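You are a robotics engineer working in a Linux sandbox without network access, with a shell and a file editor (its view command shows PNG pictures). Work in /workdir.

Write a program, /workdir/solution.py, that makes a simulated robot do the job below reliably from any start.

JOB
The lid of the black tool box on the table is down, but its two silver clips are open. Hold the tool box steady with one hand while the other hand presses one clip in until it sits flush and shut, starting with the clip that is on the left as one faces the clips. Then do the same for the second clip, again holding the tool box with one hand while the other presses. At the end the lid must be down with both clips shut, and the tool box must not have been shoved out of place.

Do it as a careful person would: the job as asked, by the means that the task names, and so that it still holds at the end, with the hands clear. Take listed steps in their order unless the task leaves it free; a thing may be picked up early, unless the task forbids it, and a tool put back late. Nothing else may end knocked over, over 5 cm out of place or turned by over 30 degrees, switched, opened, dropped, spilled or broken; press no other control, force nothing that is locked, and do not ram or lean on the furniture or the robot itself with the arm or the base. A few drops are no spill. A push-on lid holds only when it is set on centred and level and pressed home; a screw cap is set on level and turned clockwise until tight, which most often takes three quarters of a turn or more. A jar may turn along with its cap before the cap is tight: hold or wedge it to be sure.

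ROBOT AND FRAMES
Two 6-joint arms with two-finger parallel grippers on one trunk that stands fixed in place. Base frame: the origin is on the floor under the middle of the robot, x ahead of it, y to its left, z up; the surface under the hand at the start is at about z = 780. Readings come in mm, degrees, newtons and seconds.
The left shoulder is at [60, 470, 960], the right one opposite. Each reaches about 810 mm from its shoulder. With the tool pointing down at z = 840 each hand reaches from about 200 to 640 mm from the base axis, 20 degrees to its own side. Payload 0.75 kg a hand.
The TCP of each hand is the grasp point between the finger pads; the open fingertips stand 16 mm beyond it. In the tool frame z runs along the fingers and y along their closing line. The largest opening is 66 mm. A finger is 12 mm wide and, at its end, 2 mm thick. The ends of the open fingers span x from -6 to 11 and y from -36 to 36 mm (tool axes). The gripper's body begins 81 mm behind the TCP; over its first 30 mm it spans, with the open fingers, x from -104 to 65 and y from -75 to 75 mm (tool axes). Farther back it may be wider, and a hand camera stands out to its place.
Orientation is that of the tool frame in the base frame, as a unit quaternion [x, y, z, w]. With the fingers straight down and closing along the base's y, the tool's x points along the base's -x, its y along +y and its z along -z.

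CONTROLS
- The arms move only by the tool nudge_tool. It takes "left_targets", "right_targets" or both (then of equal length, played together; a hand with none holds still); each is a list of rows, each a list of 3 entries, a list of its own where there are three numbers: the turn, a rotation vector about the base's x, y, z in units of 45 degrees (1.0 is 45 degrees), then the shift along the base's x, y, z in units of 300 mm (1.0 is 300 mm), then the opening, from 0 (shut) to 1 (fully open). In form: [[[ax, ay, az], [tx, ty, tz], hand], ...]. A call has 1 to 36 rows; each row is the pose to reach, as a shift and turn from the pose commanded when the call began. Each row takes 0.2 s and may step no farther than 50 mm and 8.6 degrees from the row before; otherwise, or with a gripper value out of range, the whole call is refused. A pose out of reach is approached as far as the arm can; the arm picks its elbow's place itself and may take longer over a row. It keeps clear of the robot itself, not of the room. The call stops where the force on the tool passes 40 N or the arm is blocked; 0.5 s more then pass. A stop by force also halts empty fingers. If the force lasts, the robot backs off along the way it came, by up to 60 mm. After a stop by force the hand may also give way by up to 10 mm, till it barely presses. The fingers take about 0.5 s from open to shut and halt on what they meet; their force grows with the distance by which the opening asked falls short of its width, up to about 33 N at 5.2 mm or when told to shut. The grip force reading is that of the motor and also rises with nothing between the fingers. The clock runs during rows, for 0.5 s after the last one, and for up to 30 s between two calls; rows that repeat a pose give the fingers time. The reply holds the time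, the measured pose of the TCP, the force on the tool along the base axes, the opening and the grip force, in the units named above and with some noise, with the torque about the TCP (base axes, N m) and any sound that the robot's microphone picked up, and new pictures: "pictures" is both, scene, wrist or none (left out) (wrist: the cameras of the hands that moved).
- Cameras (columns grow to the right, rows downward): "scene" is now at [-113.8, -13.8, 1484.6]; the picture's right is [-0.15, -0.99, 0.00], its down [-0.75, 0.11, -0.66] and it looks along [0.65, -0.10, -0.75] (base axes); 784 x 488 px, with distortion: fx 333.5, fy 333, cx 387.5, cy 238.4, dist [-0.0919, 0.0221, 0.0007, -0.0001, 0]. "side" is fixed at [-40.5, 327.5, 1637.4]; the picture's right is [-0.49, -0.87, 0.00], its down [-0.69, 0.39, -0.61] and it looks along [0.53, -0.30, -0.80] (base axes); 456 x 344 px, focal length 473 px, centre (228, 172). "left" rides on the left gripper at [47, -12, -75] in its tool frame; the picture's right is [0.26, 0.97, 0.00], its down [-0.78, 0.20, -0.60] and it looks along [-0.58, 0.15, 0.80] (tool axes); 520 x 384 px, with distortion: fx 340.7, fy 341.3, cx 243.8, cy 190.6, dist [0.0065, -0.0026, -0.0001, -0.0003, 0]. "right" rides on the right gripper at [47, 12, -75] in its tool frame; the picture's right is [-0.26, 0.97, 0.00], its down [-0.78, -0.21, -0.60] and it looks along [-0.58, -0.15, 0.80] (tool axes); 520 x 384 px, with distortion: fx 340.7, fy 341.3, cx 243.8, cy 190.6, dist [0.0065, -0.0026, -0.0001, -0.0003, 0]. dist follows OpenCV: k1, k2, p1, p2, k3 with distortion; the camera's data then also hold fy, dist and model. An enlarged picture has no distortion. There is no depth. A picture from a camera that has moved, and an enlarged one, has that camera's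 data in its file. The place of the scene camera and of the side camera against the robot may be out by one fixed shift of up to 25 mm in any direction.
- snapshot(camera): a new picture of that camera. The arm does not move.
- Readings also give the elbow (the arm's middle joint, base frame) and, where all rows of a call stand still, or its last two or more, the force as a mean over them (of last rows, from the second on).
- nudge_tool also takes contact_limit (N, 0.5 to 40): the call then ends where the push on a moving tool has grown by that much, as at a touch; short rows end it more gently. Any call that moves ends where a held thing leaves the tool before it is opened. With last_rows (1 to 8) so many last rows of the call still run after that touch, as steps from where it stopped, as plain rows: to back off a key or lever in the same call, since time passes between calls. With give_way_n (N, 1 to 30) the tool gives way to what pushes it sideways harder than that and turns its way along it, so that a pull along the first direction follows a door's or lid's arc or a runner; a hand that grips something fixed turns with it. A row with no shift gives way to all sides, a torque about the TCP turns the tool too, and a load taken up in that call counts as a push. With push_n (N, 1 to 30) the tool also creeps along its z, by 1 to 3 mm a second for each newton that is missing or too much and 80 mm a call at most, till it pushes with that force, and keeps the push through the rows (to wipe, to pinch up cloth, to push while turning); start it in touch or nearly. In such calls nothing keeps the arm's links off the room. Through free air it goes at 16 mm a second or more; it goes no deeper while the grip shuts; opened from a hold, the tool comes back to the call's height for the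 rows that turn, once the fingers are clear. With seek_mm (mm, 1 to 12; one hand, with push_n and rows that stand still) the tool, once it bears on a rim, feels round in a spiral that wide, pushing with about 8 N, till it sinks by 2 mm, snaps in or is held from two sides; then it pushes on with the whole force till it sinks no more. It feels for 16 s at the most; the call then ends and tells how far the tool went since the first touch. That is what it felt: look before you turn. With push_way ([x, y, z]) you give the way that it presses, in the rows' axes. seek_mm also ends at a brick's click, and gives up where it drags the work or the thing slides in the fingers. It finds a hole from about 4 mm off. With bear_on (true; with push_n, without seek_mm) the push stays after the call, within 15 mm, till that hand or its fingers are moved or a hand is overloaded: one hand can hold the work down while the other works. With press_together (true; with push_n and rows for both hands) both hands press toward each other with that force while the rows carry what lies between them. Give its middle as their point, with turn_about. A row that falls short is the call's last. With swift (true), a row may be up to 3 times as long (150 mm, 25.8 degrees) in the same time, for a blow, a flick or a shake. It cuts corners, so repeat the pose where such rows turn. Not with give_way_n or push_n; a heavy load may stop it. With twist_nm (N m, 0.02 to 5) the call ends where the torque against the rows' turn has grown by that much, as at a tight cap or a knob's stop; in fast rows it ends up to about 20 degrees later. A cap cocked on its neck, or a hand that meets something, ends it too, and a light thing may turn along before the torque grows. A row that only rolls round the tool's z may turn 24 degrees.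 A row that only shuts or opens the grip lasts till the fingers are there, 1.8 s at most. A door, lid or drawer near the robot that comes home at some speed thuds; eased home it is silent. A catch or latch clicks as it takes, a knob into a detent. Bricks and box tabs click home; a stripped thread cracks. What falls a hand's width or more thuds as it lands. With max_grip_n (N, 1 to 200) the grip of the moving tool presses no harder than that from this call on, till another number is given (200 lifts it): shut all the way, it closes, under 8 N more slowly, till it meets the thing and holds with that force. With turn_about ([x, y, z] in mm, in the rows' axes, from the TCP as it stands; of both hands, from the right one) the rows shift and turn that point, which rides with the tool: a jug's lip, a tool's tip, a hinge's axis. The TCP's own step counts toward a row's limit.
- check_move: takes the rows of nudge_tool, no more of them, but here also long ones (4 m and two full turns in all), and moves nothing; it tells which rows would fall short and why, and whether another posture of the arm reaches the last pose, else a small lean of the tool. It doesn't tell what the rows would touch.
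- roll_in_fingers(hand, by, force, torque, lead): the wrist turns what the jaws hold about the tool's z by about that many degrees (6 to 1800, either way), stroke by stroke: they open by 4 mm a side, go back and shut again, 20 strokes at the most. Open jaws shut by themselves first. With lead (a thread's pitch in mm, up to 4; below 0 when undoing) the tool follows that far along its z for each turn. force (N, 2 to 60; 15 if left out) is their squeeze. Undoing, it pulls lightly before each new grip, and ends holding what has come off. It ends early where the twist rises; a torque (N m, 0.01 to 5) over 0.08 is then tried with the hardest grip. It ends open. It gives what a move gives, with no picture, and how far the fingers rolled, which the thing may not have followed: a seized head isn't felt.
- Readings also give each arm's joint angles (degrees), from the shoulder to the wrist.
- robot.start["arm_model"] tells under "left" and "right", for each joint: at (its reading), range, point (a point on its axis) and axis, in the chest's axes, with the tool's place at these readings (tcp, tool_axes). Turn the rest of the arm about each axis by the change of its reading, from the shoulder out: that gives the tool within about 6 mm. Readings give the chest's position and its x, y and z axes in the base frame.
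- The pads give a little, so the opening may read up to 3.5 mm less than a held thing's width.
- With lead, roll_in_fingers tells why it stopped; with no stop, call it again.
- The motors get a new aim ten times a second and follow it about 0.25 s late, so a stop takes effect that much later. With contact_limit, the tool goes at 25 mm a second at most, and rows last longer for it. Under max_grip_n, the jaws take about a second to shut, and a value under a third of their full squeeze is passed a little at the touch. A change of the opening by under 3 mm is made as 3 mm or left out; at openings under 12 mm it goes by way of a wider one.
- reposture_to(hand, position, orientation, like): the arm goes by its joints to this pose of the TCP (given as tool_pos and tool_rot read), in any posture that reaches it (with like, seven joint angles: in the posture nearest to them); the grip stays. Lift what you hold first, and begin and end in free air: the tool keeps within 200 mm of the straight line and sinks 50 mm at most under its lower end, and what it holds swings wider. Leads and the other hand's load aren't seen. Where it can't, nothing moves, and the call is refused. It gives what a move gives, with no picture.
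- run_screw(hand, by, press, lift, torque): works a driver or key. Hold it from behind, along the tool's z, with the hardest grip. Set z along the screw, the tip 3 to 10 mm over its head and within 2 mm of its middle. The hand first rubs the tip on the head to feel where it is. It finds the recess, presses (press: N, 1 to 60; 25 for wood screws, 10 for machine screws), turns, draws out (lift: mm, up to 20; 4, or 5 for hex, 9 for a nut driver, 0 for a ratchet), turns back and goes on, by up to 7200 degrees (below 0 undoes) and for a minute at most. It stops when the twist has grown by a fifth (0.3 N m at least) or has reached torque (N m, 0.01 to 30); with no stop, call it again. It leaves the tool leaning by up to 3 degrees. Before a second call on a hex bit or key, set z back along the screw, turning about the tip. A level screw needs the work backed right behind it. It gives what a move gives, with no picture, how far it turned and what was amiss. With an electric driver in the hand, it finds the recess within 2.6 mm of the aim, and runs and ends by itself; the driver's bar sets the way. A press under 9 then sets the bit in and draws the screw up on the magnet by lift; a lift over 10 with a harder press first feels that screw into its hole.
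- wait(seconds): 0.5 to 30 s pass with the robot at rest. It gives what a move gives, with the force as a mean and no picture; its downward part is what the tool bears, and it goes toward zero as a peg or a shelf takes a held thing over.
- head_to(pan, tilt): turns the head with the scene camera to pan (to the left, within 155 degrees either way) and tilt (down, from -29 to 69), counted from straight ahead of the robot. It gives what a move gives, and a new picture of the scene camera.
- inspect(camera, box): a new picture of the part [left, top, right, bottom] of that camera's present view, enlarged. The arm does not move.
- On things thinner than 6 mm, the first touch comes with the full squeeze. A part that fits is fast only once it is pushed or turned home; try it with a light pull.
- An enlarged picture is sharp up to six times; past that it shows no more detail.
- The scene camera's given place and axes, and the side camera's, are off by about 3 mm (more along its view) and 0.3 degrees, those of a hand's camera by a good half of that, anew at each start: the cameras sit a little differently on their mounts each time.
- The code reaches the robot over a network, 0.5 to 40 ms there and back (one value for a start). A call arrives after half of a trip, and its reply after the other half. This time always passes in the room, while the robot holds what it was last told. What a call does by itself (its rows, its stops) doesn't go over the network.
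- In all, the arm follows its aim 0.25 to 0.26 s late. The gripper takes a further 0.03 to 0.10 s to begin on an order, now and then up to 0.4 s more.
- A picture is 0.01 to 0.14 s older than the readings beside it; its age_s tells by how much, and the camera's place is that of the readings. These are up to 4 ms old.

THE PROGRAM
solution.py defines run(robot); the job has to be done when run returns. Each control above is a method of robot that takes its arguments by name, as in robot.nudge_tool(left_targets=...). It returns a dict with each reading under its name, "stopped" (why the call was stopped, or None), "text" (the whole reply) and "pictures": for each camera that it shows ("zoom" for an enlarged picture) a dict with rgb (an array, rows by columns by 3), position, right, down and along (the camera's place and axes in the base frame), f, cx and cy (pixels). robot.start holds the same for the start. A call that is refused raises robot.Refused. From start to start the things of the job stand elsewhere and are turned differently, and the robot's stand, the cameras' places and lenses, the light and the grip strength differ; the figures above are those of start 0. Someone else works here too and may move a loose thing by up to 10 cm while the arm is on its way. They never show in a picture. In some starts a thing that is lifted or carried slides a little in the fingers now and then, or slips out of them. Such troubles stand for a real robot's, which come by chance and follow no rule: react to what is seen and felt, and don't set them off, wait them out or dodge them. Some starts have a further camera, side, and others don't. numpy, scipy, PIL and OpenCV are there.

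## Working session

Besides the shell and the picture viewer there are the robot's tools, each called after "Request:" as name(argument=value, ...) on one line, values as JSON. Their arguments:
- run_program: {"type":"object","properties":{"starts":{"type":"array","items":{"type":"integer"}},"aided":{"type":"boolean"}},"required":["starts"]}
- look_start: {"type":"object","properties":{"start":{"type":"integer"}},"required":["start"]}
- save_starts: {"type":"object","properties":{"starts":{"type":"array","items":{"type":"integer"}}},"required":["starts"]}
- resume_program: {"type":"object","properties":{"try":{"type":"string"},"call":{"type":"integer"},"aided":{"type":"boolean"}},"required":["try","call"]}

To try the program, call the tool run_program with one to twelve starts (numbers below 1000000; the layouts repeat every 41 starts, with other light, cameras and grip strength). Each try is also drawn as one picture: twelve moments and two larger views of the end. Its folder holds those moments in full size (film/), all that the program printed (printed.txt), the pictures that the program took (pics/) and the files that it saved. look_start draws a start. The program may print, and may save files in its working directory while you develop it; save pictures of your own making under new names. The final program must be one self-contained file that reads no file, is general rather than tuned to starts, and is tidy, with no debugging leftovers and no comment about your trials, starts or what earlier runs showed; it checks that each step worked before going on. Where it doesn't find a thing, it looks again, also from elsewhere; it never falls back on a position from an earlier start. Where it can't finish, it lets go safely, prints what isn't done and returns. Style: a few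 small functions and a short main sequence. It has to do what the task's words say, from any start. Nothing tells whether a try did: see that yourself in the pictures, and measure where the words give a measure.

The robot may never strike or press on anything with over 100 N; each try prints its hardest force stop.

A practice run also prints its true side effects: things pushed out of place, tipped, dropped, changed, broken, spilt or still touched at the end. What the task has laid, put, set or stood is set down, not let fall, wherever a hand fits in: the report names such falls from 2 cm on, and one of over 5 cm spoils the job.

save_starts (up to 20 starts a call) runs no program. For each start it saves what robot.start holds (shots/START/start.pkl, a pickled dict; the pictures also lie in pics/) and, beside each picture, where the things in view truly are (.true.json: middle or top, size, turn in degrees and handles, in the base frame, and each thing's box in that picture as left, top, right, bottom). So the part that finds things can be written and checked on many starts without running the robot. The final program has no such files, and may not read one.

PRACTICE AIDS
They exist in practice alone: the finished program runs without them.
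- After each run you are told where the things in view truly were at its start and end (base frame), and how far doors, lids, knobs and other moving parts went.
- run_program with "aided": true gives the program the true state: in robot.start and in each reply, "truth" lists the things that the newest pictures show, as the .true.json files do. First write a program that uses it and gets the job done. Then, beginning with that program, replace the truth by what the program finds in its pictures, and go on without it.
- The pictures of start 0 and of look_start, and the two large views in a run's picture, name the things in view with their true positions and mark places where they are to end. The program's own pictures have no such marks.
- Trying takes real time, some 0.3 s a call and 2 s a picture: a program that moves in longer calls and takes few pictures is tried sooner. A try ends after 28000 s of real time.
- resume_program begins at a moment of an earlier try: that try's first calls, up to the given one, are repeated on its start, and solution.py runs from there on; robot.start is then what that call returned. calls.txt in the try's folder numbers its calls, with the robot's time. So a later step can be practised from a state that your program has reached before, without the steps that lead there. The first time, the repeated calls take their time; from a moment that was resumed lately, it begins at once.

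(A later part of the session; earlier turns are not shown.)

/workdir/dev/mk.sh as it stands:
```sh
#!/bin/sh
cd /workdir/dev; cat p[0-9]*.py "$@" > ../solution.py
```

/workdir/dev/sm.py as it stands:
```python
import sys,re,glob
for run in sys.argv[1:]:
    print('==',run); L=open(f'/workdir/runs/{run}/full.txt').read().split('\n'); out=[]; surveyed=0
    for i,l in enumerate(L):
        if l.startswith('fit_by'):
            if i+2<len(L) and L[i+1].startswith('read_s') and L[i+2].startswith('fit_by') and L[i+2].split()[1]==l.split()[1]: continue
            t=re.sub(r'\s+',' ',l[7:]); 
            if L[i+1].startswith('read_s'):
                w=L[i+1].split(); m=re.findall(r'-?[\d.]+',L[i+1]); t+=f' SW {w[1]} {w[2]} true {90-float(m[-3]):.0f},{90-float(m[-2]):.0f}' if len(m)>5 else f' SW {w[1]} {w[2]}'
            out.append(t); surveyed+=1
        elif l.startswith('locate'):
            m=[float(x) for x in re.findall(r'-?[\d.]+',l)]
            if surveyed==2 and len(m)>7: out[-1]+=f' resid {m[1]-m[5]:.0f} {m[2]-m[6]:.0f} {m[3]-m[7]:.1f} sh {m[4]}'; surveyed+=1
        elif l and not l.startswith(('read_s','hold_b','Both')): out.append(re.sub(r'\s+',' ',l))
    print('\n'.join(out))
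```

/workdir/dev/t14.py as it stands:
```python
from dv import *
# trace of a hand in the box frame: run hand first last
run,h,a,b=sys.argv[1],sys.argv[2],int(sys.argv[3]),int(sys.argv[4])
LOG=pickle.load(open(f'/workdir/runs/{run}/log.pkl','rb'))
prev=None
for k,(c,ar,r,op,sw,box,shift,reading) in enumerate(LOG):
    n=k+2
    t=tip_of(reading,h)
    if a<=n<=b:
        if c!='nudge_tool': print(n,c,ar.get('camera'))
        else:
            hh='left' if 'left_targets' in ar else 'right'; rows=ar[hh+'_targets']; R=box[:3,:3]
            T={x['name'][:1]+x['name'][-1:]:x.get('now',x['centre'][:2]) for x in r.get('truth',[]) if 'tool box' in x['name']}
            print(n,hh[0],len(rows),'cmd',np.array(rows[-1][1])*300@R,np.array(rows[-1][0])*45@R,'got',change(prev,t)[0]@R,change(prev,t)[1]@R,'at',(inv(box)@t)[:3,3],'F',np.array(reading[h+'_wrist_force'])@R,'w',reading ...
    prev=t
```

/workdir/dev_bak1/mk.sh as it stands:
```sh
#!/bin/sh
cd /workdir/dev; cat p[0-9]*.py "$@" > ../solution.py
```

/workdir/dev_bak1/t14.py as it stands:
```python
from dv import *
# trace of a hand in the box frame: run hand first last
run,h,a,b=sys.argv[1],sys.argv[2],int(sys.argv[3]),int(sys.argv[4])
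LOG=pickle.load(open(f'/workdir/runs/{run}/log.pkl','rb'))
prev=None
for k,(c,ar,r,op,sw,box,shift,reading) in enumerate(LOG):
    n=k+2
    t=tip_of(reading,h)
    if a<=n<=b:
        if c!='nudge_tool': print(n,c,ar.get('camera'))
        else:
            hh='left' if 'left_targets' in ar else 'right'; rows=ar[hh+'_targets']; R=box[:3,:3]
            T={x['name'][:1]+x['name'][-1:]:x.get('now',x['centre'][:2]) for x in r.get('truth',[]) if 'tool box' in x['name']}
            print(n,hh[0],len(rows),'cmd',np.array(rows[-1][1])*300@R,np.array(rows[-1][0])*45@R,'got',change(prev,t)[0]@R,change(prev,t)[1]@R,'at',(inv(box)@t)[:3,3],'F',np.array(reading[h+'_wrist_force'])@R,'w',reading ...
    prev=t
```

```bash
cd /workdir/dev; cat t9.py; time python t9.py; ./mk.sh z_log.py
```

```text
from dv import *
for i,sg in ((3,-1),(8,1),(9,-1),(10,1),(11,1),(14,1),(23,-1),(26,1),(27,1),(30,-1)):
    B=true_box(truth(i)); t=time.time()
    try:
        g=plan_swivel(B,B,sg); d,w=change(B,g); a=plan_grip(B,g); b=plan_grip(g,B)
        print(i,d,w[2].round(),off_platform(B).round(),off_platform(g).round(),a[0],a[1][:3,2]*10,b[0],b[1][:3,2]*10,plan_view(a[0],B,HANDLE_Z*Z,Z,B@a[1])[1].round(),plan_view(b[0],g,HANDLE_Z*Z,Z,g@b[1])[1].round(),'other clip',bool(plan_clip(g,-sg)),round(time.time()-t),flush=True)
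    except Trouble as e: print(i,e)
3 [-40.   0.   0.] -33.0 110.0 68.0 right [ 6.8  0.  -7.3] left [-6.8 -1.  -7.2] 15.0 27.0 other clip False 3
8 [-40.   0.   0.] 27.0 60.0 46.0 left [-6.8  1.  -7.2] left [-6.8  0.  -7.3] 24.0 11.0 other clip False 4
9 [-52.  30.   0.] -45.0 130.0 84.0 right [ 6.8 -1.  -7.2] right [ 6.8 -2.  -7. ] 30.0 23.0 other clip False 4
10 [  0. -60.   0.] -39.0 33.0 37.0 left [ 5.9  0.  -8.1] left [ 6.8  1.  -7.2] 19.0 25.0 other clip True 5
11 [-40.   0.   0.] 27.0 34.0 36.0 right [ 6.8  0.  -7.3] right [ 6.8  0.  -7.3] 20.0 24.0 other clip False 1
14 [-60.   0.   0.] 33.0 110.0 65.0 left [-6.8 -1.  -7.2] right [ 6.8 -1.  -7.2] 30.0 26.0 other clip False 3
23 [ 0. 20.  0.] 18.0 17.0 18.0 left [-6.8  2.  -7. ] left [-6.8  1.  -7.2] 21.0 24.0 other clip True 3
26 [-30. -52.   0.] -33.0 77.0 61.0 left [ 5.9  0.  -8.1] left [ 6.8  0.  -7.3] 19.0 11.0 other clip True 5
27 [-34.6  20.    0. ] 30.0 64.0 51.0 right [ 6.8 -1.  -7.2] right [ 6.8  0.  -7.3] 22.0 26.0 other clip False 2
30 [-10.   17.3   0. ] 12.0 44.0 32.0 left [-6.8  0.  -7.3] left [-5.9  0.  -8.1] 21.0 19.0 other clip True 2
real	0m32.969s
user	0m32.379s
sys	0m0.611s
```

Request:
run_program(starts=[6,7,11,15,18,20,22,23,27,29], aided=true)

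```text
start 6: the program ran to its end; ended at 209 s after 119 calls; force stops 0; side effects: none; picture: runs/016_start6/film.png
truly, at the start (base frame, mm): tool box middle [440.0, 1.0, 842.0], turned 18.0 degrees; left tool box hook middle [350.0, -149.0, 870.0], turned to 90.0 degrees (shut 0.0, open 90.0); right tool box hook middle [601.0, -67.0, 870.0], turned to 90.0 degrees (shut 0.0, open 90.0); tool box lid middle [442.0, -4.0, 946.0], turned to -0.0 degrees (shut 0.0, open 105.0)
truly, at the end (base frame, mm): tool box middle [445.0, 1.0, 842.0], turned 19.0 degrees; left tool box hook middle [369.0, -146.0, 900.0], turned to 0.4 degrees (shut 0.0, open 90.0); right tool box hook middle [594.0, -70.0, 900.0], turned to 0.1 degrees (shut 0.0, open 90.0)
truly, parts that move: left tool box hook turns from 0 (shut) to 90 (open) degrees: 90 at the start, -0 to 90 on the way, 0.4 at the end; right tool box hook turns from 0 (shut) to 90 (open) degrees: 90 at the start, -0 to 90 on the way, 0.1 at the end; tool box lid turns from 0 (shut) to 105 (open) degrees: -0 at the start, -0 to -0 on the way, -0 at the end; swing handle turns from 0 (shut) to 50 (open) degrees: 38 at the start, 38 to 38 on the way, 38 at the end
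Both clips are shut and the box is in its place.

start 7: the program ran to its end; ended at 200 s after 114 calls; force stops 0; side effects: none; picture: runs/016_start7/film.png
truly, at the start (base frame, mm): tool box middle [490.0, -76.0, 842.0], turned -14.0 degrees; left tool box hook middle [334.0, -155.0, 870.0], turned to 90.0 degrees (shut 0.0, open 90.0); right tool box hook middle [589.0, -220.0, 870.0], turned to 90.0 degrees (shut 0.0, open 90.0); tool box lid middle [489.0, -81.0, 946.0], turned to -0.0 degrees (shut 0.0, open 105.0)
truly, at the end (base frame, mm): tool box middle [493.0, -77.0, 842.0], turned -14.0 degrees; left tool box hook middle [350.0, -160.0, 900.0], turned to 0.3 degrees (shut 0.0, open 90.0); right tool box hook middle [580.0, -217.0, 900.0], turned to 0.1 degrees (shut 0.0, open 90.0)
truly, parts that move: left tool box hook turns from 0 (shut) to 90 (open) degrees: 90 at the start, -0 to 90 on the way, 0.3 at the end; right tool box hook turns from 0 (shut) to 90 (open) degrees: 90 at the start, -0 to 90 on the way, 0.1 at the end; tool box lid turns from 0 (shut) to 105 (open) degrees: -0 at the start, -0 to -0 on the way, -0 at the end
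Both clips are shut and the box is in its place.

start 11: the program ran to its end; ended at 351 s after 230 calls; force stops 0; side effects: none; picture: runs/016_start11/film.png
truly, at the start (base frame, mm): tool box middle [389.0, 10.0, 842.0], turned 69.0 degrees; left tool box hook middle [450.0, -154.0, 870.0], turned to 90.0 degrees (shut 0.0, open 90.0); right tool box hook middle [543.0, 93.0, 870.0], turned to 90.0 degrees (shut 0.0, open 90.0); tool box lid middle [394.0, 8.0, 946.0], turned to -0.0 degrees (shut 0.0, open 105.0)
truly, at the end (base frame, mm): tool box middle [391.0, 9.0, 842.0], turned 70.0 degrees; left tool box hook middle [458.0, -142.0, 900.0], turned to 0.6 degrees (shut 0.0, open 90.0); right tool box hook middle [540.0, 80.0, 900.0], turned to 0.2 degrees (shut 0.0, open 90.0)
truly, parts that move: left tool box hook turns from 0 (shut) to 90 (open) degrees: 90 at the start, -0 to 90 on the way, 0.6 at the end; right tool box hook turns from 0 (shut) to 90 (open) degrees: 90 at the start, -0 to 90 on the way, 0.2 at the end; tool box lid turns from 0 (shut) to 105 (open) degrees: -0 at the start, -0 to -0 on the way, -0 at the end
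putting the box back: the box is not back in its place
Both clips are shut and the box is in its place.

start 15: the program ran to its end; ended at 221 s after 119 calls; force stops 0; side effects: none; picture: runs/016_start15/film.png
truly, at the start (base frame, mm): tool box middle [640.0, -70.0, 842.0], turned -90.0 degrees; left tool box hook middle [525.0, 62.0, 870.0], turned to 90.0 degrees (shut 0.0, open 90.0); right tool box hook middle [525.0, -202.0, 870.0], turned to 90.0 degrees (shut 0.0, open 90.0); tool box lid middle [635.0, -70.0, 946.0], turned to -0.0 degrees (shut 0.0, open 105.0)
truly, at the end (base frame, mm): tool box middle [643.0, -71.0, 842.0], turned -90.0 degrees; left tool box hook middle [528.0, 48.0, 900.0], turned to 0.3 degrees (shut 0.0, open 90.0); right tool box hook middle [527.0, -189.0, 900.0], turned to 0.1 degrees (shut 0.0, open 90.0)
truly, parts that move: left tool box hook turns from 0 (shut) to 90 (open) degrees: 90 at the start, -0 to 90 on the way, 0.3 at the end; right tool box hook turns from 0 (shut) to 90 (open) degrees: 90 at the start, -0 to 90 on the way, 0.1 at the end; tool box lid turns from 0 (shut) to 105 (open) degrees: -0 at the start, -0 to -0 on the way, -0 at the end
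Both clips are shut and the box is in its place.

start 18: the program ran to its end; ended at 202 s after 112 calls; force stops 0; side effects: none; picture: runs/016_start18/film.png
truly, at the start (base frame, mm): tool box middle [613.0, 30.0, 842.0], turned -90.0 degrees; left tool box hook middle [497.0, 162.0, 870.0], turned to 90.0 degrees (shut 0.0, open 90.0); right tool box hook middle [497.0, -102.0, 870.0], turned to 90.0 degrees (shut 0.0, open 90.0); tool box lid middle [607.0, 30.0, 946.0], turned to -0.0 degrees (shut 0.0, open 105.0)
truly, at the end (base frame, mm): tool box middle [617.0, 30.0, 842.0], turned -90.0 degrees; left tool box hook middle [502.0, 148.0, 900.0], turned to 0.3 degrees (shut 0.0, open 90.0); right tool box hook middle [502.0, -89.0, 900.0], turned to 0.1 degrees (shut 0.0, open 90.0); swing handle middle [596.0, -710.0, 1167.0], turned to 38.0 degrees (shut 0.0, open 50.0)
truly, parts that move: left tool box hook turns from 0 (shut) to 90 (open) degrees: 90 at the start, -0 to 90 on the way, 0.3 at the end; right tool box hook turns from 0 (shut) to 90 (open) degrees: 90 at the start, -0 to 90 on the way, 0.1 at the end; tool box lid turns from 0 (shut) to 105 (open) degrees: -0 at the start, -0 to -0 on the way, -0 at the end; swing handle turns from 0 (shut) to 50 (open) degrees: 38 at the start, 38 to 38 on the way, 38 at the end
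Both clips are shut and the box is in its place.

start 20: the program ran to its end; ended at 209 s after 122 calls; force stops 0; side effects: none; picture: runs/016_start20/film.png
truly, at the start (base frame, mm): tool box middle [651.0, 80.0, 842.0], turned -90.0 degrees; left tool box hook middle [536.0, 212.0, 870.0], turned to 90.0 degrees (shut 0.0, open 90.0); right tool box hook middle [536.0, -52.0, 870.0], turned to 90.0 degrees (shut 0.0, open 90.0); tool box lid middle [646.0, 80.0, 946.0], turned to -0.0 degrees (shut 0.0, open 105.0)
truly, at the end (base frame, mm): tool box middle [657.0, 83.0, 842.0], turned -90.0 degrees; left tool box hook middle [542.0, 201.0, 900.0], turned to 0.3 degrees (shut 0.0, open 90.0); right tool box hook middle [542.0, -36.0, 900.0], turned to 0.1 degrees (shut 0.0, open 90.0); swing handle middle [596.0, -660.0, 1167.0], turned to 38.0 degrees (shut 0.0, open 50.0)
truly, parts that move: left tool box hook turns from 0 (shut) to 90 (open) degrees: 90 at the start, -0 to 90 on the way, 0.3 at the end; right tool box hook turns from 0 (shut) to 90 (open) degrees: 90 at the start, -0 to 90 on the way, 0.1 at the end; tool box lid turns from 0 (shut) to 105 (open) degrees: -0 at the start, -0 to -0 on the way, -0 at the end; swing handle turns from 0 (shut) to 50 (open) degrees: 38 at the start, 38 to 38 on the way, 38 at the end
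Both clips are shut and the box is in its place.

start 22: the program ran to its end; ended at 205 s after 116 calls; force stops 0; side effects: none; picture: runs/016_start22/film.png
truly, at the start (base frame, mm): tool box middle [455.0, -63.0, 842.0], turned -101.0 degrees; left tool box hook middle [367.0, 89.0, 870.0], turned to 90.0 degrees (shut 0.0, open 90.0); right tool box hook middle [318.0, -171.0, 870.0], turned to 90.0 degrees (shut 0.0, open 90.0); tool box lid middle [450.0, -62.0, 946.0], turned to -0.0 degrees (shut 0.0, open 105.0)
truly, at the end (base frame, mm): tool box middle [457.0, -64.0, 842.0], turned -100.0 degrees; left tool box hook middle [365.0, 73.0, 900.0], turned to 0.3 degrees (shut 0.0, open 90.0); right tool box hook middle [322.0, -160.0, 900.0], turned to 0.1 degrees (shut 0.0, open 90.0)
truly, parts that move: left tool box hook turns from 0 (shut) to 90 (open) degrees: 90 at the start, -0 to 90 on the way, 0.3 at the end; right tool box hook turns from 0 (shut) to 90 (open) degrees: 90 at the start, -0 to 90 on the way, 0.1 at the end; tool box lid turns from 0 (shut) to 105 (open) degrees: -0 at the start, -0 to -0 on the way, -0 at the end
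Both clips are shut and the box is in its place.

start 23: the program ran to its end; ended at 482 s after 293 calls; force stops 4, the hardest at 40 N; side effects: none; picture: runs/016_start23/film.png
truly, at the start (base frame, mm): tool box middle [428.0, -54.0, 842.0], turned 144.0 degrees; left tool box hook middle [602.0, -38.0, 870.0], turned to 90.0 degrees (shut 0.0, open 90.0); right tool box hook middle [389.0, 117.0, 870.0], turned to 90.0 degrees (shut 0.0, open 90.0); tool box lid middle [431.0, -50.0, 946.0], turned to -0.0 degrees (shut 0.0, open 105.0)
truly, at the end (base frame, mm): tool box middle [427.0, -57.0, 842.0], turned 146.0 degrees; left tool box hook middle [589.0, -28.0, 900.0], turned to 0.3 degrees (shut 0.0, open 90.0); right tool box hook middle [382.0, 112.0, 870.0], turned to 90.0 degrees (shut 0.0, open 90.0)
truly, parts that move: left tool box hook turns from 0 (shut) to 90 (open) degrees: 90 at the start, 0 to 90 on the way, 0.3 at the end; right tool box hook turns from 0 (shut) to 90 (open) degrees: 90 at the start, 90 to 90 on the way, 90 at the end; tool box lid turns from 0 (shut) to 105 (open) degrees: -0 at the start, -0 to -0 on the way, -0 at the end
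  STOP 118 stopped in row 1 (left hand): the force on the tool passed its limit at 40 N (the readings are from after the stop); the
shutting the left clip: the left hand was held up (stopped in row 1 (left hand): the force on the tool passed its limit at 40 N (the readings are from after the stop); the commanded pose is now the measured one)
  STOP 151 stopped in row 1 (left hand): the force on the tool passed its limit at 40 N (the readings are from after the stop); the
shutting the left clip: the left hand was held up (stopped in row 1 (left hand): the force on the tool passed its limit at 40 N (the readings are from after the stop); the commanded pose is now the measured one)
shutting the left clip: the left hand was held up (None)
  STOP 209 stopped in row 1 (left hand): the force on the tool passed its limit at 40 N (the readings are from after the stop); the
shutting the left clip: the left hand was held up (stopped in row 1 (left hand): the force on the tool passed its limit at 40 N (the readings are from after the stop); the commanded pose is now the measured one)
  STOP 241 stopped in row 1 (left hand): the force on the tool passed its limit at 40 N (the readings are from after the stop); the
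shutting the left clip: the left hand was held up (stopped in row 1 (left hand): the force on the tool passed its limit at 40 N (the readings are from after the stop); the commanded pose is now the measured one)
Not done: shutting the left clip, shutting the right clip

start 27: the program ran to its end; ended at 357 s after 247 calls; force stops 0; side effects: none; picture: runs/016_start27/film.png
truly, at the start (base frame, mm): tool box middle [414.0, -5.0, 842.0], turned 71.0 degrees; left tool box hook middle [480.0, -167.0, 870.0], turned to 90.0 degrees (shut 0.0, open 90.0); right tool box hook middle [565.0, 83.0, 870.0], turned to 90.0 degrees (shut 0.0, open 90.0); tool box lid middle [419.0, -7.0, 946.0], turned to -0.0 degrees (shut 0.0, open 105.0)
truly, at the end (base frame, mm): tool box middle [414.0, -4.0, 842.0], turned 70.0 degrees; left tool box hook middle [483.0, -154.0, 900.0], turned to 0.7 degrees (shut 0.0, open 90.0); right tool box hook middle [562.0, 69.0, 900.0], turned to 0.3 degrees (shut 0.0, open 90.0)
truly, parts that move: left tool box hook turns from 0 (shut) to 90 (open) degrees: 90 at the start, -0 to 90 on the way, 0.7 at the end; right tool box hook turns from 0 (shut) to 90 (open) degrees: 90 at the start, -0 to 90 on the way, 0.3 at the end; tool box lid turns from 0 (shut) to 105 (open) degrees: -0 at the start, -0 to -0 on the way, -0 at the end; swing handle turns from 0 (shut) to 50 (open) degrees: 38 at the start, 38 to 38 on the way, 38 at the end
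Both clips are shut and the box is in its place.

start 29: the program ran to its end; ended at 181 s after 104 calls; force stops 0; side effects: none; picture: runs/016_start29/film.png
truly, at the start (base frame, mm): tool box middle [457.0, 16.0, 842.0], turned -76.0 degrees; left tool box hook middle [313.0, 115.0, 870.0], turned to 90.0 degrees (shut 0.0, open 90.0); right tool box hook middle [379.0, -141.0, 870.0], turned to 90.0 degrees (shut 0.0, open 90.0); tool box lid middle [452.0, 15.0, 946.0], turned to -0.0 degrees (shut 0.0, open 105.0)
truly, at the end (base frame, mm): tool box middle [459.0, 17.0, 842.0], turned -75.0 degrees; left tool box hook middle [318.0, 102.0, 900.0], turned to 0.3 degrees (shut 0.0, open 90.0); right tool box hook middle [378.0, -127.0, 900.0], turned to 0.1 degrees (shut 0.0, open 90.0)
truly, parts that move: left tool box hook turns from 0 (shut) to 90 (open) degrees: 90 at the start, -0 to 90 on the way, 0.3 at the end; right tool box hook turns from 0 (shut) to 90 (open) degrees: 90 at the start, -0 to 90 on the way, 0.1 at the end; tool box lid turns from 0 (shut) to 105 (open) degrees: -0 at the start, -0 to -0 on the way, -0 at the end; swing handle turns from 0 (shut) to 50 (open) degrees: 38 at the start, 38 to 38 on the way, 38 at the end
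Both clips are shut and the box is in its place.
```

```bash
cd /workdir/dev; python sm.py $(cd ../runs; ls -d 016*)
```

```text
== 016_start11
#13 left 0.51 [-11.5 -10.9 -3.2] [-3.4 1. -1. ]
#14 left 0.52 [-4.5 -3.1 3.7] [-2.8 1.5 -0.5] resid -0 -13 0.4 sh 0.66
#28 right 0.45 [12.5 11.5 5.6] [ 2.1 1.8 -3.7] SW 0.0 0.52 true 0,0
press right c50 z[ 5. 6.3 -5.9] x[-2.2 7.5 6.2] r528
#52 right 0.47 [23.3 13.5 6.9] [ 1.8 1.6 -2.6] SW 90.0 0.40 true 90,0
plan_s [369.5 30.9 99.6] [-20. 34.6 30. ]
#66 left 0.62 [ 2.8 9.9 10.7] [-4.4 0.1 1.4]
take_h left [-6.8 0. -7.3] [ 6.3 8. 13.9] 9.8
#122 left 0.48 [9.7 8. 7.8] [-4.3 -1.4 2.3] SW 0.0 0.61 true 90,0
press left c89 z[-5.4 6. -5.9] x[1.7 7.7 6.2] r564
#145 left 0.45 [13.2 2.1 3.4] [-4.7 -1.3 2. ] SW 90.0 0.52 true 90,90
#160 right 0.60 [ 3.4 12.2 12.1] [ 3.2 2.2 -3.3]
take_h right [ 6.8 0. -7.3] [ 7.6 14.2 12.2] 9.8
putting the box back: the box is not back in its place
#206 right 0.64 [ 2.1 13.4 7.6] [ 3.5 1.8 -2.8]
take_h right [ 5.9 0. -8.1] [ 6.9 16.4 8.5] 9.8
== 016_start15
#13 right 0.65 [-3.5 5.7 -7.5] [-5.4 -4. 4.7]
#14 right 0.66 [-0.2 -0.2 -7.7] [-5.4 -4. 4.8] resid -0 -4 0.0 sh 0.66
#31 left 0.58 [-2.8 7.4 -0.5] [-2.2 0.9 1.4] SW 0.0 0.56 true 0,0
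press left c52 z[ 0. 8.7 -5. ] x[-9.8 0.9 1.5] r479
#58 left 0.58 [-3.3 7.6 1. ] [-2. 1.2 1.6] SW 90.0 0.53 true 90,0
#82 right 0.51 [ 0.9 25.8 11.5] [-6.2 -1.3 6.3] SW 0.0 0.47 true 90,0
press right c67 z[ 0. 8.7 -5. ] x[9.8 0.9 1.5] r363
#109 right 0.55 [-0.3 25. 11.3] [-6.2 -2.6 6.6] SW 90.0 0.42 true 90,90
== 016_start18
#13 left 0.63 [ 3.2 11.8 0.3] [-1.6 0.5 0.2]
#14 left 0.63 [0.1 0.1 0.1] [-1.6 0.4 0.2] resid -10 2 -0.1 sh 0.62
#30 left 0.60 [ 5.9 3.8 -3. ] [-1. 0.9 1.4] SW 0.0 0.62 true 0,0
press left c57 z[-1. 8.6 -5. ] x[-8.9 1.4 4.3] r389
#54 left 0.56 [ 9.1 3.4 -3.5] [-1.1 0.9 1. ] SW 90.0 0.52 true 90,0
#77 right 0.49 [ 6.7 -17. -10.4] [-1. 2.5 -1.8] SW 0.0 0.54 true 90,0
press right c53 z[ 0.5 9.5 -3.1] x[-0.2 -3.1 -9.5] r428
#103 right 0.50 [ 11.9 -18.8 -11.3] [-1.4 1.8 0.2] SW 90.0 0.56 true 90,90
== 016_start20
#13 left 0.64 [-16.4 12.4 -2.9] [-1.8 -1.8 0.7]
#14 left 0.64 [-0.6 0.1 -3.1] [-1.8 -1.8 0.7] resid -15 -2 0.1 sh 0.66
#30 left 0.63 [ 5.9 3.6 -3.3] [-1.6 1.2 0.9] SW 0.0 0.62 true 0,0
press left c65 z[-1. 8.6 -5. ] x[-8.9 1.4 4.3] r374
#59 left 0.59 [ 7.4 4.8 -3.1] [-1.6 1.2 0.6] SW 90.0 0.52 true 90,0
#83 right 0.58 [ 4.1 10. -4.8] [3. 1.2 1. ] SW 0.0 0.56 true 90,0
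press right c53 z[ 0. 8.7 -5. ] x[9.8 0.9 1.5] r483
#112 right 0.54 [ 9.1 13.4 -4.8] [3. 1.2 1.5] SW 90.0 0.46 true 90,90
== 016_start22
#12 right 0.61 [ 9.3 15.6 -0.9] [-4.6 -2.5 4.4]
#13 right 0.62 [-1.1 0.8 -1.3] [-4.7 -2.7 4.3] resid 4 -2 0.3 sh 0.68
#30 left 0.56 [-11.3 -4.1 -6.7] [ 2.2 0.4 -2.1] SW 0.0 0.52 true 0,0
press left c30 z[ 2.1 8.4 -5. ] x[-9.4 3.2 1.5] r320
#57 left 0.55 [-13.6 -8.3 -7.2] [ 2.1 0.3 -1.7] SW 90.0 0.47 true 90,0
#81 right 0.60 [4. 8.6 7.6] [-4.6 -2.4 6.6] SW 0.0 0.60 true 90,0
press right c61 z[ 1.3 7.3 -6.7] x[ 2.3 -6.8 -7. ] r355
#107 right 0.63 [5.1 9. 7.8] [-4.4 -2.4 6.6] SW 90.0 0.61 true 90,90
== 016_start23
#13 right 0.70 [-17.7 -11.2 -1. ] [-1.6 -0.9 0.9]
#14 right 0.70 [-0.5 -0.1 -0.9] [-1.6 -0.9 0.8] resid 1 -3 0.7 sh 0.55
plan_s [428.9 -36.5 162.6] [ 0. 20. 18.]
#22 right 0.71 [3.1 5.5 0.8] [-1.3 -1.9 0.6]
take_h right [-6.8 -2. -7. ] [4.7 5.8 3.1] 11.3
#101 left 0.61 [10.3 1.2 3.6] [-0.6 -0.1 -1.2] SW 0.0 0.62 true 0,0
 STOP 118 stopped in row 1 (left hand): the force on the tool passed its limit at 40 N (the readings are from after the stop); the
shutting the left clip: the left hand was held up (stopped in row 1 (left hand): the force on the tool passed its limit at 40 N (the readings are from after the stop); the commanded pose is now the measured one)
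#144 left 0.53 [6.4 2.7 4.6] [-1.5 0.2 -1.2] SW 69.0 0.60 true 68,0
 STOP 151 stopped in row 1 (left hand): the force on the tool passed its limit at 40 N (the readings are from after the stop); the
shutting the left clip: the left hand was held up (stopped in row 1 (left hand): the force on the tool passed its limit at 40 N (the readings are from after the stop); the commanded pose is now the measured one)
shutting the left clip: the left hand was held up (None)
#191 left 0.46 [ 6.9 -3.7 6.8] [-2.3 -0.6 0.5] SW 70.5 0.51 true 74,0
 STOP 209 stopped in row 1 (left hand): the force on the tool passed its limit at 40 N (the readings are from after the stop); the
shutting the left clip: the left hand was held up (stopped in row 1 (left hand): the force on the tool passed its limit at 40 N (the readings are from after the stop); the commanded pose is now the measured one)
#233 left 0.52 [8.8 3.4 3.6] [ 0.1 0.9 -1.7] SW 91.5 0.54 true 90,0
 STOP 241 stopped in row 1 (left hand): the force on the tool passed its limit at 40 N (the readings are from after the stop); the
shutting the left clip: the left hand was held up (stopped in row 1 (left hand): the force on the tool passed its limit at 40 N (the readings are from after the stop); the commanded pose is now the measured one)
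#257 left 0.74 [ 2. 11.6 0.4] [1.2 0.5 0.1]
take_h left [-6.8 1. -7.2] [ 7.5 10.2 -0.1] 10.8
Not done: shutting the left clip, shutting the right clip
== 016_start27
#12 right 0.63 [-10.3 14.4 3.1] [-0.2 -2. -0.1]
#13 right 0.63 [-1.2 0.5 3.1] [-0.4 -2.2 -0.2] resid -2 -0 0.4 sh 0.69
#29 right 0.37 [ 2.9 -3.7 -5.1] [-2.2 -1.3 0.8] SW 0.0 0.46 true 0,0
press right c76 z[ 5.6 7.2 -4.1] x[ 0.4 -5.1 -8.6] r569
#54 right 0.30 [-1.3 4.9 -6.6] [-1.7 -0.1 -0.2] SW 93.0 0.34 true 90,0
plan_s [376.7 14.3 101.4] [-34.6 20. 30. ]
#69 right 0.59 [-0.4 -0.1 3.7] [-0.3 -1.7 0.1]
take_h right [ 6.8 -1. -7.2] [2.2 5.4 4. ] 11.0
#132 left 0.45 [ 2.3 -5.4 -6.2] [ 2.4 -1.6 2. ] SW 1.5 0.61 true 90,0
press left c92 z[-5.4 6. -5.9] x[1.7 7.7 6.2] r571
#161 left 0.48 [ 3.7 -7.4 -7.9] [ 2.9 -0.8 1.9] SW 90.0 0.65 true 90,90
#176 right 0.56 [ 2.7 -3.6 0.8] [-1. -1.6 -0.6]
take_h right [ 6.8 0. -7.3] [ 3.8 1.6 -0.8] 10.1
== 016_start29
#12 left 0.63 [ 11.3 -17.3 -1.8] [ 1.1 -0.4 0.1]
#13 left 0.63 [ 0.5 -0.5 -2. ] [ 1. -0.3 0.1] resid 3 0 0.8 sh 0.66
#28 left 0.56 [-3.2 2.4 1.7] [ 0.8 -1.6 -1.1] SW 0.0 0.54 true 0,0
press left c63 z[-5.2 7.5 -4.1] x[-0.7 -5.1 -8.6] r505
#48 left 0.59 [-2.2 3. 1.2] [ 0.6 -2.1 -0.6] SW 90.0 0.60 true 90,0
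#69 right 0.55 [-12.9 14.9 3.3] [-1. -1.6 3.6] SW 0.0 0.57 true 90,0
press right c33 z[-1. 8.6 -5. ] x[9.7 2. 1.5] r281
#95 right 0.55 [-9.5 17.6 2.4] [-0.9 -1.7 4.2] SW 90.0 0.49 true 90,90
== 016_start6
#13 right 0.61 [-18.9 7.1 0.5] [ 1.2 1.6 -1.9]
#14 right 0.61 [-0.6 -1. 1.1] [ 1.2 1.6 -1.9] resid 1 -5 -0.3 sh 0.56
#29 right 0.58 [4.6 1.9 0.1] [ 1. 2.1 -2.1] SW 0.0 0.63 true 0,0
press right c41 z[ 1. 8.6 -5. ] x[-8.3 3.5 4.3] r348
#52 right 0.56 [11.5 1.8 0.7] [ 0.9 2.2 -1.5] SW 90.0 0.59 true 90,0
#73 right 0.57 [9.9 3.9 2.7] [ 1. 2.4 -1.3] SW 0.0 0.64 true 90,0
press right c92 z[ 5.6 7.2 -4.1] x[-7. 1.5 -7. ] r545
#108 right 0.58 [ 6.3 -3.2 3.1] [ 1.3 2.6 -0.8] SW 90.0 0.61 true 90,90
== 016_start7
#13 right 0.65 [ 6.9 -4.6 -0.4] [-0.5 0.9 -1.5]
#14 right 0.65 [-0. -1. 0.1] [-0.4 1. -1.3] resid -2 -10 -0.5 sh 0.57
#32 right 0.64 [-0.7 8.8 4.5] [2.3 1.8 0.9] SW 0.0 0.71 true 0,0
press right c49 z[-2.3 8.8 -4.1] x[-5.4 -4.6 -7. ] r274
#56 right 0.60 [3.9 6.7 5.8] [1.2 1.2 1.7] SW 90.0 0.64 true 90,0
#78 right 0.57 [-0.3 14.5 2.6] [1.1 1.7 1. ] SW 0.0 0.65 true 90,0
press right c46 z[ 0.8 9.1 -4.1] x[-0.3 -4.1 -9.1] r475
#104 right 0.52 [-1.1 11.2 2.8] [1.5 0.9 2.3] SW 90.0 0.59 true 90,90
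```

View /workdir/runs/016_start23/film.png

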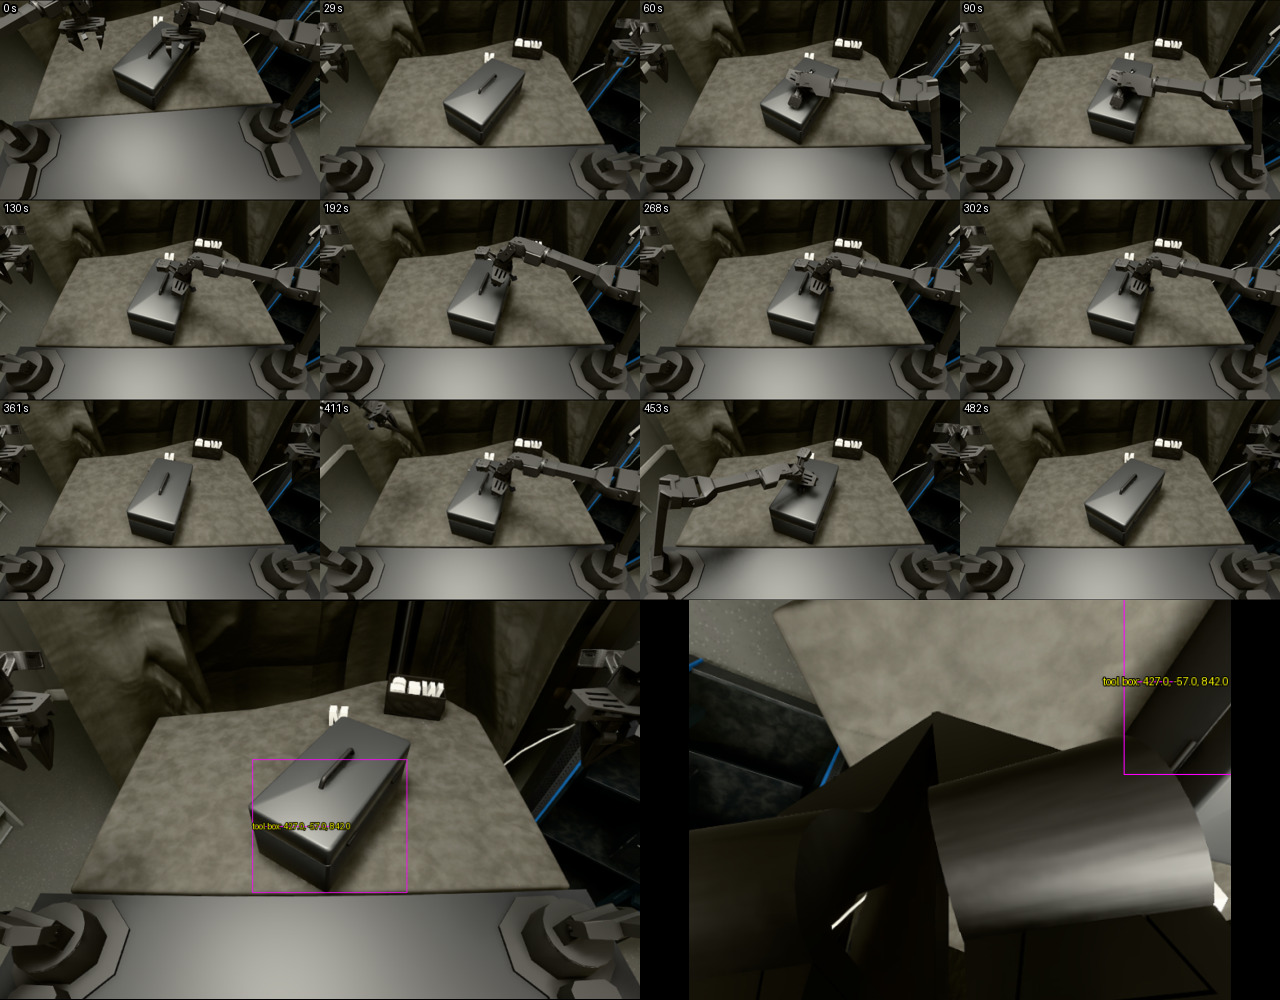

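```bash
cd /workdir/dev; python t14.py 016_start23 left 100 119 | cut -c1-220; echo; python t14.py 016_start23 left 143 152| cut -c1-220; echo;  python t14.py 016_start23 left 165 178| cut -c1-220
```

```text
100 snapshot scene
101 snapshot left
102 l 3 cmd [0. 0. 0.] [0. 0. 0.] got [-0.2  2.   0.6] [ 0.1  0.1 -0.3] at [ -80.6 -170.4  118.5] F [10.4 -2.2  4.3] w 0.0  [90.0, 90.0]
103 l 9 cmd [-76.7  20.8 -58.4] [-0.4  0.9  2.7] got [-77.2  20.7 -58.9] [-0.1  0.4  2.4] at [-157.8 -149.7   59.6] F [27.2 -3.3  6.9] w 0.0  [90.0, 90.0]
104 l 1 cmd [-0.   7.7 -7.5] [-0.2  0.4  0.3] got [-1.3  7.8 -9.4] [-0.5  0.4  0.3] at [-159.1 -141.8   50.3] F [26.2 -4.3  7.9] w 0.0  [90.0, 90.0]
105 l 3 cmd [-2.8 12.3 27. ] [0.5 2.1 0. ] got [-0.2 11.4  1.6] [-0.1  0.3  0.2] at [-159.3 -130.5   51.9] F [ 4.  -2.1 -4.6] w 0.0  [90.0, 90.0]
106 l 3 cmd [  6.2  12.6 -25. ] [-0.  -2.3 -0.1] got [ 1.8 12.8  1.7] [ 0.4  0.2 -0.1] at [-157.5 -117.6   53.6] F [16.1 -4.   6.4] w 0.0  [90.0, 90.0]
107 l 2 cmd [-4.1  1.2 33. ] [ 0.2  1.6 -0. ] got [ 1.  -0.  -2.8] [ 0.  -1.3  0.3] at [-156.5 -117.7   50.8] F [ 2.6 -0.5 -8.4] w 0.0  [90.0, 90.0]
108 l 1 cmd [-1.5  0.6 10.2] [-0.1  0.8 -0.3] got [-1.7 -0.7  4.5] [-0.4  0.  -0.1] at [-158.1 -118.3   55.4] F [ 3.2 -0.5 -8.9] w 0.0  [86.5, 90.0]
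109 l 2 cmd [3.  0.8 0.1] [ 0.2 -0.  -0.3] got [-0.2 -0.4  5.6] [ 0.2  0.5 -0. ] at [-158.3 -118.8   61. ] F [-34.3   4.2 -13.8] w 0.0  [79.8, 90.0]
110 l 2 cmd [ -4.5   1.5 -13.6] [-0.1 -1.1 -0.3] got [-6.  -0.1 14.8] [ 0.1  1.3 -0.2] at [-164.4 -118.9   75.8] F [28.2 -5.3  4. ] w 0.0  [59.2, 90.0]
111 l 1 cmd [-0.1  1.9 -8.3] [ 0. -1. -0.] got [-1.9  1.7 -1.8] [ 0.5 -0.7 -0.2] at [-166.3 -117.2   74. ] F [30.6 -6.6  6.4] w 0.0  [58.1, 90.0]
112 l 2 cmd [  4.6  -0.2 -12.1] [-0.6 -1.1  0.1] got [ 3.5  1.6 -7.4] [-0.3 -0.4 -0.2] at [-162.7 -115.5   66.5] F [-9.4 -1.2  3.7] w 0.0  [58.6, 90.0]
113 l 2 cmd [-10.1  -4.6  14.4] [-0.   0.9  0.6] got [-5.8  0.2  7.3] [-0.4  0.2  0.3] at [-168.5 -115.3   73.9] F [31.9 -4.4  6. ] w 0.0  [52.0, 90.0]
114 l 1 cmd [-3.6 -1.7 10.5] [ 0.3 -0.1 -0. ] got [-4.  -0.6  9.4] [ 0.1  0.  -0. ] at [-172.5 -116.    83.3] F [31.8 -3.9  4.3] w 0.0  [46.0, 90.0]
115 l 2 cmd [-3.8 -0.7 35.4] [ 0.5  2.  -0. ] got [-2.2 -0.8  8.1] [ 0.3 -0.3  0. ] at [-174.7 -116.8   91.4] F [ 2.3  0.6 -6.2] w 0.0  [39.3, 90.0]
116 l 1 cmd [-0.7 -0.2  8.8] [-0.1  0.2 -0. ] got [-0.3 -0.9  1.6] [-0.  -0.4 -0. ] at [-175.  -117.7   93.1] F [ 4.3  0.4 -9. ] w 0.0  [37.0, 90.0]
117 l 2 cmd [3.1 3.9 1.4] [-0.2 -0.2 -0.3] got [ 0.6 -0.3  2. ] [-0.2  0.1 -0.2] at [-174.4 -118.1   95. ] F [-16.    1.3 -11. ] w 0.0  [34.4, 90.0]
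118 l 1 cmd [-0.9  1.1  5.1] [0.1 0.5 0.2] got [-1.5 -3.3  4.1] [-0.2  0.4  0.3] at [-175.9 -121.4   99.2] F [-14.8   2.   -1.8] w 0.0  [21.4, 90.0]
119 l 4 cmd [ 21.6 -37.9  18.1] [-0.   0.   0.3] got [ 22.5 -33.2   0.4] [-0.2 -1.4  0.1] at [-153.4 -154.6   99.5] F [-31.    4.5  -8.3] w 0.0  [21.4, 90.0]

143 snapshot scene
144 snapshot left
145 l 3 cmd [0. 0. 0.] [0. 0. 0.] got [-1.2 -0.7  2.8] [0.  0.5 0.2] at [-113.6 -163.7  122.9] F [-16.3   0.5  -6. ] w 0.0  [21.7, 90.0]
146 l 7 cmd [-66.9  16.7 -28.9] [ 0.9  0.1 -1.6] got [-67.8  12.6  -7.6] [ 1.   1.6 -0.8] at [-181.4 -151.1  115.4] F [31.8 -2.4  3.5] w 0.0  [21.7, 90.0]
147 l 2 cmd [-0.7  8.8 -8.9] [-0.  -0.2 -0.5] got [-0.5  8.7 -9.9] [-0.1 -0.1 -0.7] at [-181.9 -142.4  105.4] F [32.6 -3.3  4.9] w 0.0  [21.7, 90.0]
148 l 2 cmd [ 0.  12.2  1. ] [ 0.1 -0.1  0.2] got [ 1.5 13.1  0.8] [ 0.   0.  -0.2] at [-180.4 -129.2  106.2] F [20.1 -3.   3.5] w 0.0  [21.7, 90.0]
149 l 2 cmd [-1.5 12.1  0.2] [ 0.  -0.1  0.4] got [-0.9 11.2  0.1] [-0.  -0.1  0.5] at [-181.3 -118.   106.3] F [29.9 -4.8  5.1] w 0.0  [21.7, 90.0]
150 l 2 cmd [ 7.8  0.7 23.4] [ 0.3  1.3 -0.1] got [ 6.1  0.1 -6.3] [-0.1 -0.9 -0.1] at [-175.2 -117.9  100.1] F [-38.1   3.8  -8.8] w 0.0  [21.5, 90.0]
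151 l 1 cmd [1.8 0.7 9.5] [0.2 0.9 0. ] got [ 1.8 -0.8  3.6] [-0.2  0.6  0.1] at [-173.4 -118.7  103.7] F [-10.    2.   -1.2] w 0.0  [15.7, 90.0]
152 l 4 cmd [ 21.4 -38.2  17.7] [ 0.  -0.   0.3] got [ 21.5 -37.   -0.6] [-0.3 -1.3  0.3] at [-151.9 -155.7  103.1] F [-29.4   4.2  -8.9] w 0.0  [15.7, 90.0]

165 r 1 cmd [-1.5  0.7  8.4] [-0.7  0.3 -0.2] got [0.  0.  0.1] [0. 0. 0.] at [ 335.9 -387.   373.6] F [-4.1  1.6  1.2] w 0.0  [15.8, 90.0]
166 snapshot scene
167 r 6 cmd [  1.6   2.8 -59.7] [ 2.7 -1.  -0.1] got [ 0.1 -0.1  0.1] [0. 0. 0.] at [ 336.7 -386.9  373.7] F [-4.3  0.8  1.5] w 0.0  [15.8, 90.0]
168 r 2 cmd [  3.8 -10.1   4.8] [-1.   0.4  0.3] got [0. 0. 0.] [0. 0. 0.] at [ 336.7 -386.9  373.7] F [-3.9  0.2  0.6] w 0.0  [15.8, 90.0]
169 r 12 cmd [0. 0. 0.] [0. 0. 0.] got [ 0.2 -0.   0.2] [ 0.  -0.   0.1] at [ 336.9 -386.9  373.9] F [-3.9  1.4  1.2] w 0.0 P12.0 [15.8, 90.0]
170 snapshot scene
171 l 3 cmd [0. 0. 0.] [0. 0. 0.] got [-0.1  0.7  0.2] [ 0.1  0.  -0.1] at [ 337.6 -385.5  374.1] F [-4.8 -2.6  3.9] w 65.9  [15.8, 90.0]
172 l 24 cmd [-91.8 160.6 164.6] [ 34.6  52.3 -54.6] got [66.3 18.3 94. ] [ 0.9 26.1  1.5] at [ 403.9 -367.2  468.1] F [-3.4  0.6 -8.6] w 65.9  [15.8, 90.0]
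173 r 5 cmd [-0.  -0.1 68.5] [-2.7  1.   0. ] got [ 0.4 -0.2  0.5] [ 0.2  0.2 -0. ] at [ 404.2 -367.5  468.6] F [-3.8 -0.2 -6.8] w 65.9  [15.8, 90.0]
174 r 2 cmd [-3.9  1.8 12.4] [-0.8  0.3 -0.2] got [ 0.3 -0.1  0.3] [0. 0. 0.] at [ 404.6 -367.6  468.9] F [-4.2  1.  -5. ] w 65.9  [15.8, 90.0]
175 r 24 cmd [-20.3 272.7 220.7] [-13.8  -0.3 -41.5] got [ 0.3 -0.1  0.8] [-0.1  0.2  0. ] at [ 404.9 -367.7  469.7] F [-3.7  1.1 -1.8] w 65.9  [15.8, 90.0]
176 r 10 cmd [ 24.5 103.6 -81.8] [ 17.2 -26.5 -27.6] got [0.3 0.1 0.3] [-0.   0.1  0. ] at [ 405.2 -367.6  470. ] F [-3.9  0.3  0. ] w 65.9  [15.8, 90.0]
177 r 3 cmd [ 13.    6.8 -10.8] [-2.1  0.6 -0.1] got [0.1 0.  0.1] [0. 0. 0.] at [ 405.2 -367.6  470.1] F [-3.4 -0.4 -0.7] w 65.9  [15.8, 90.0]
178 l 8 cmd [ -91.2  -19.1 -101.3] [ -1.1 -28.9  -1.5] got [-77.9 -15.1 -96.7] [ -1.3 -28.   -2.1] at [ 327.4 -382.7  373.4] F [-1.2  0.7  8.4] w 65.9  [15.8, 90.0]
```

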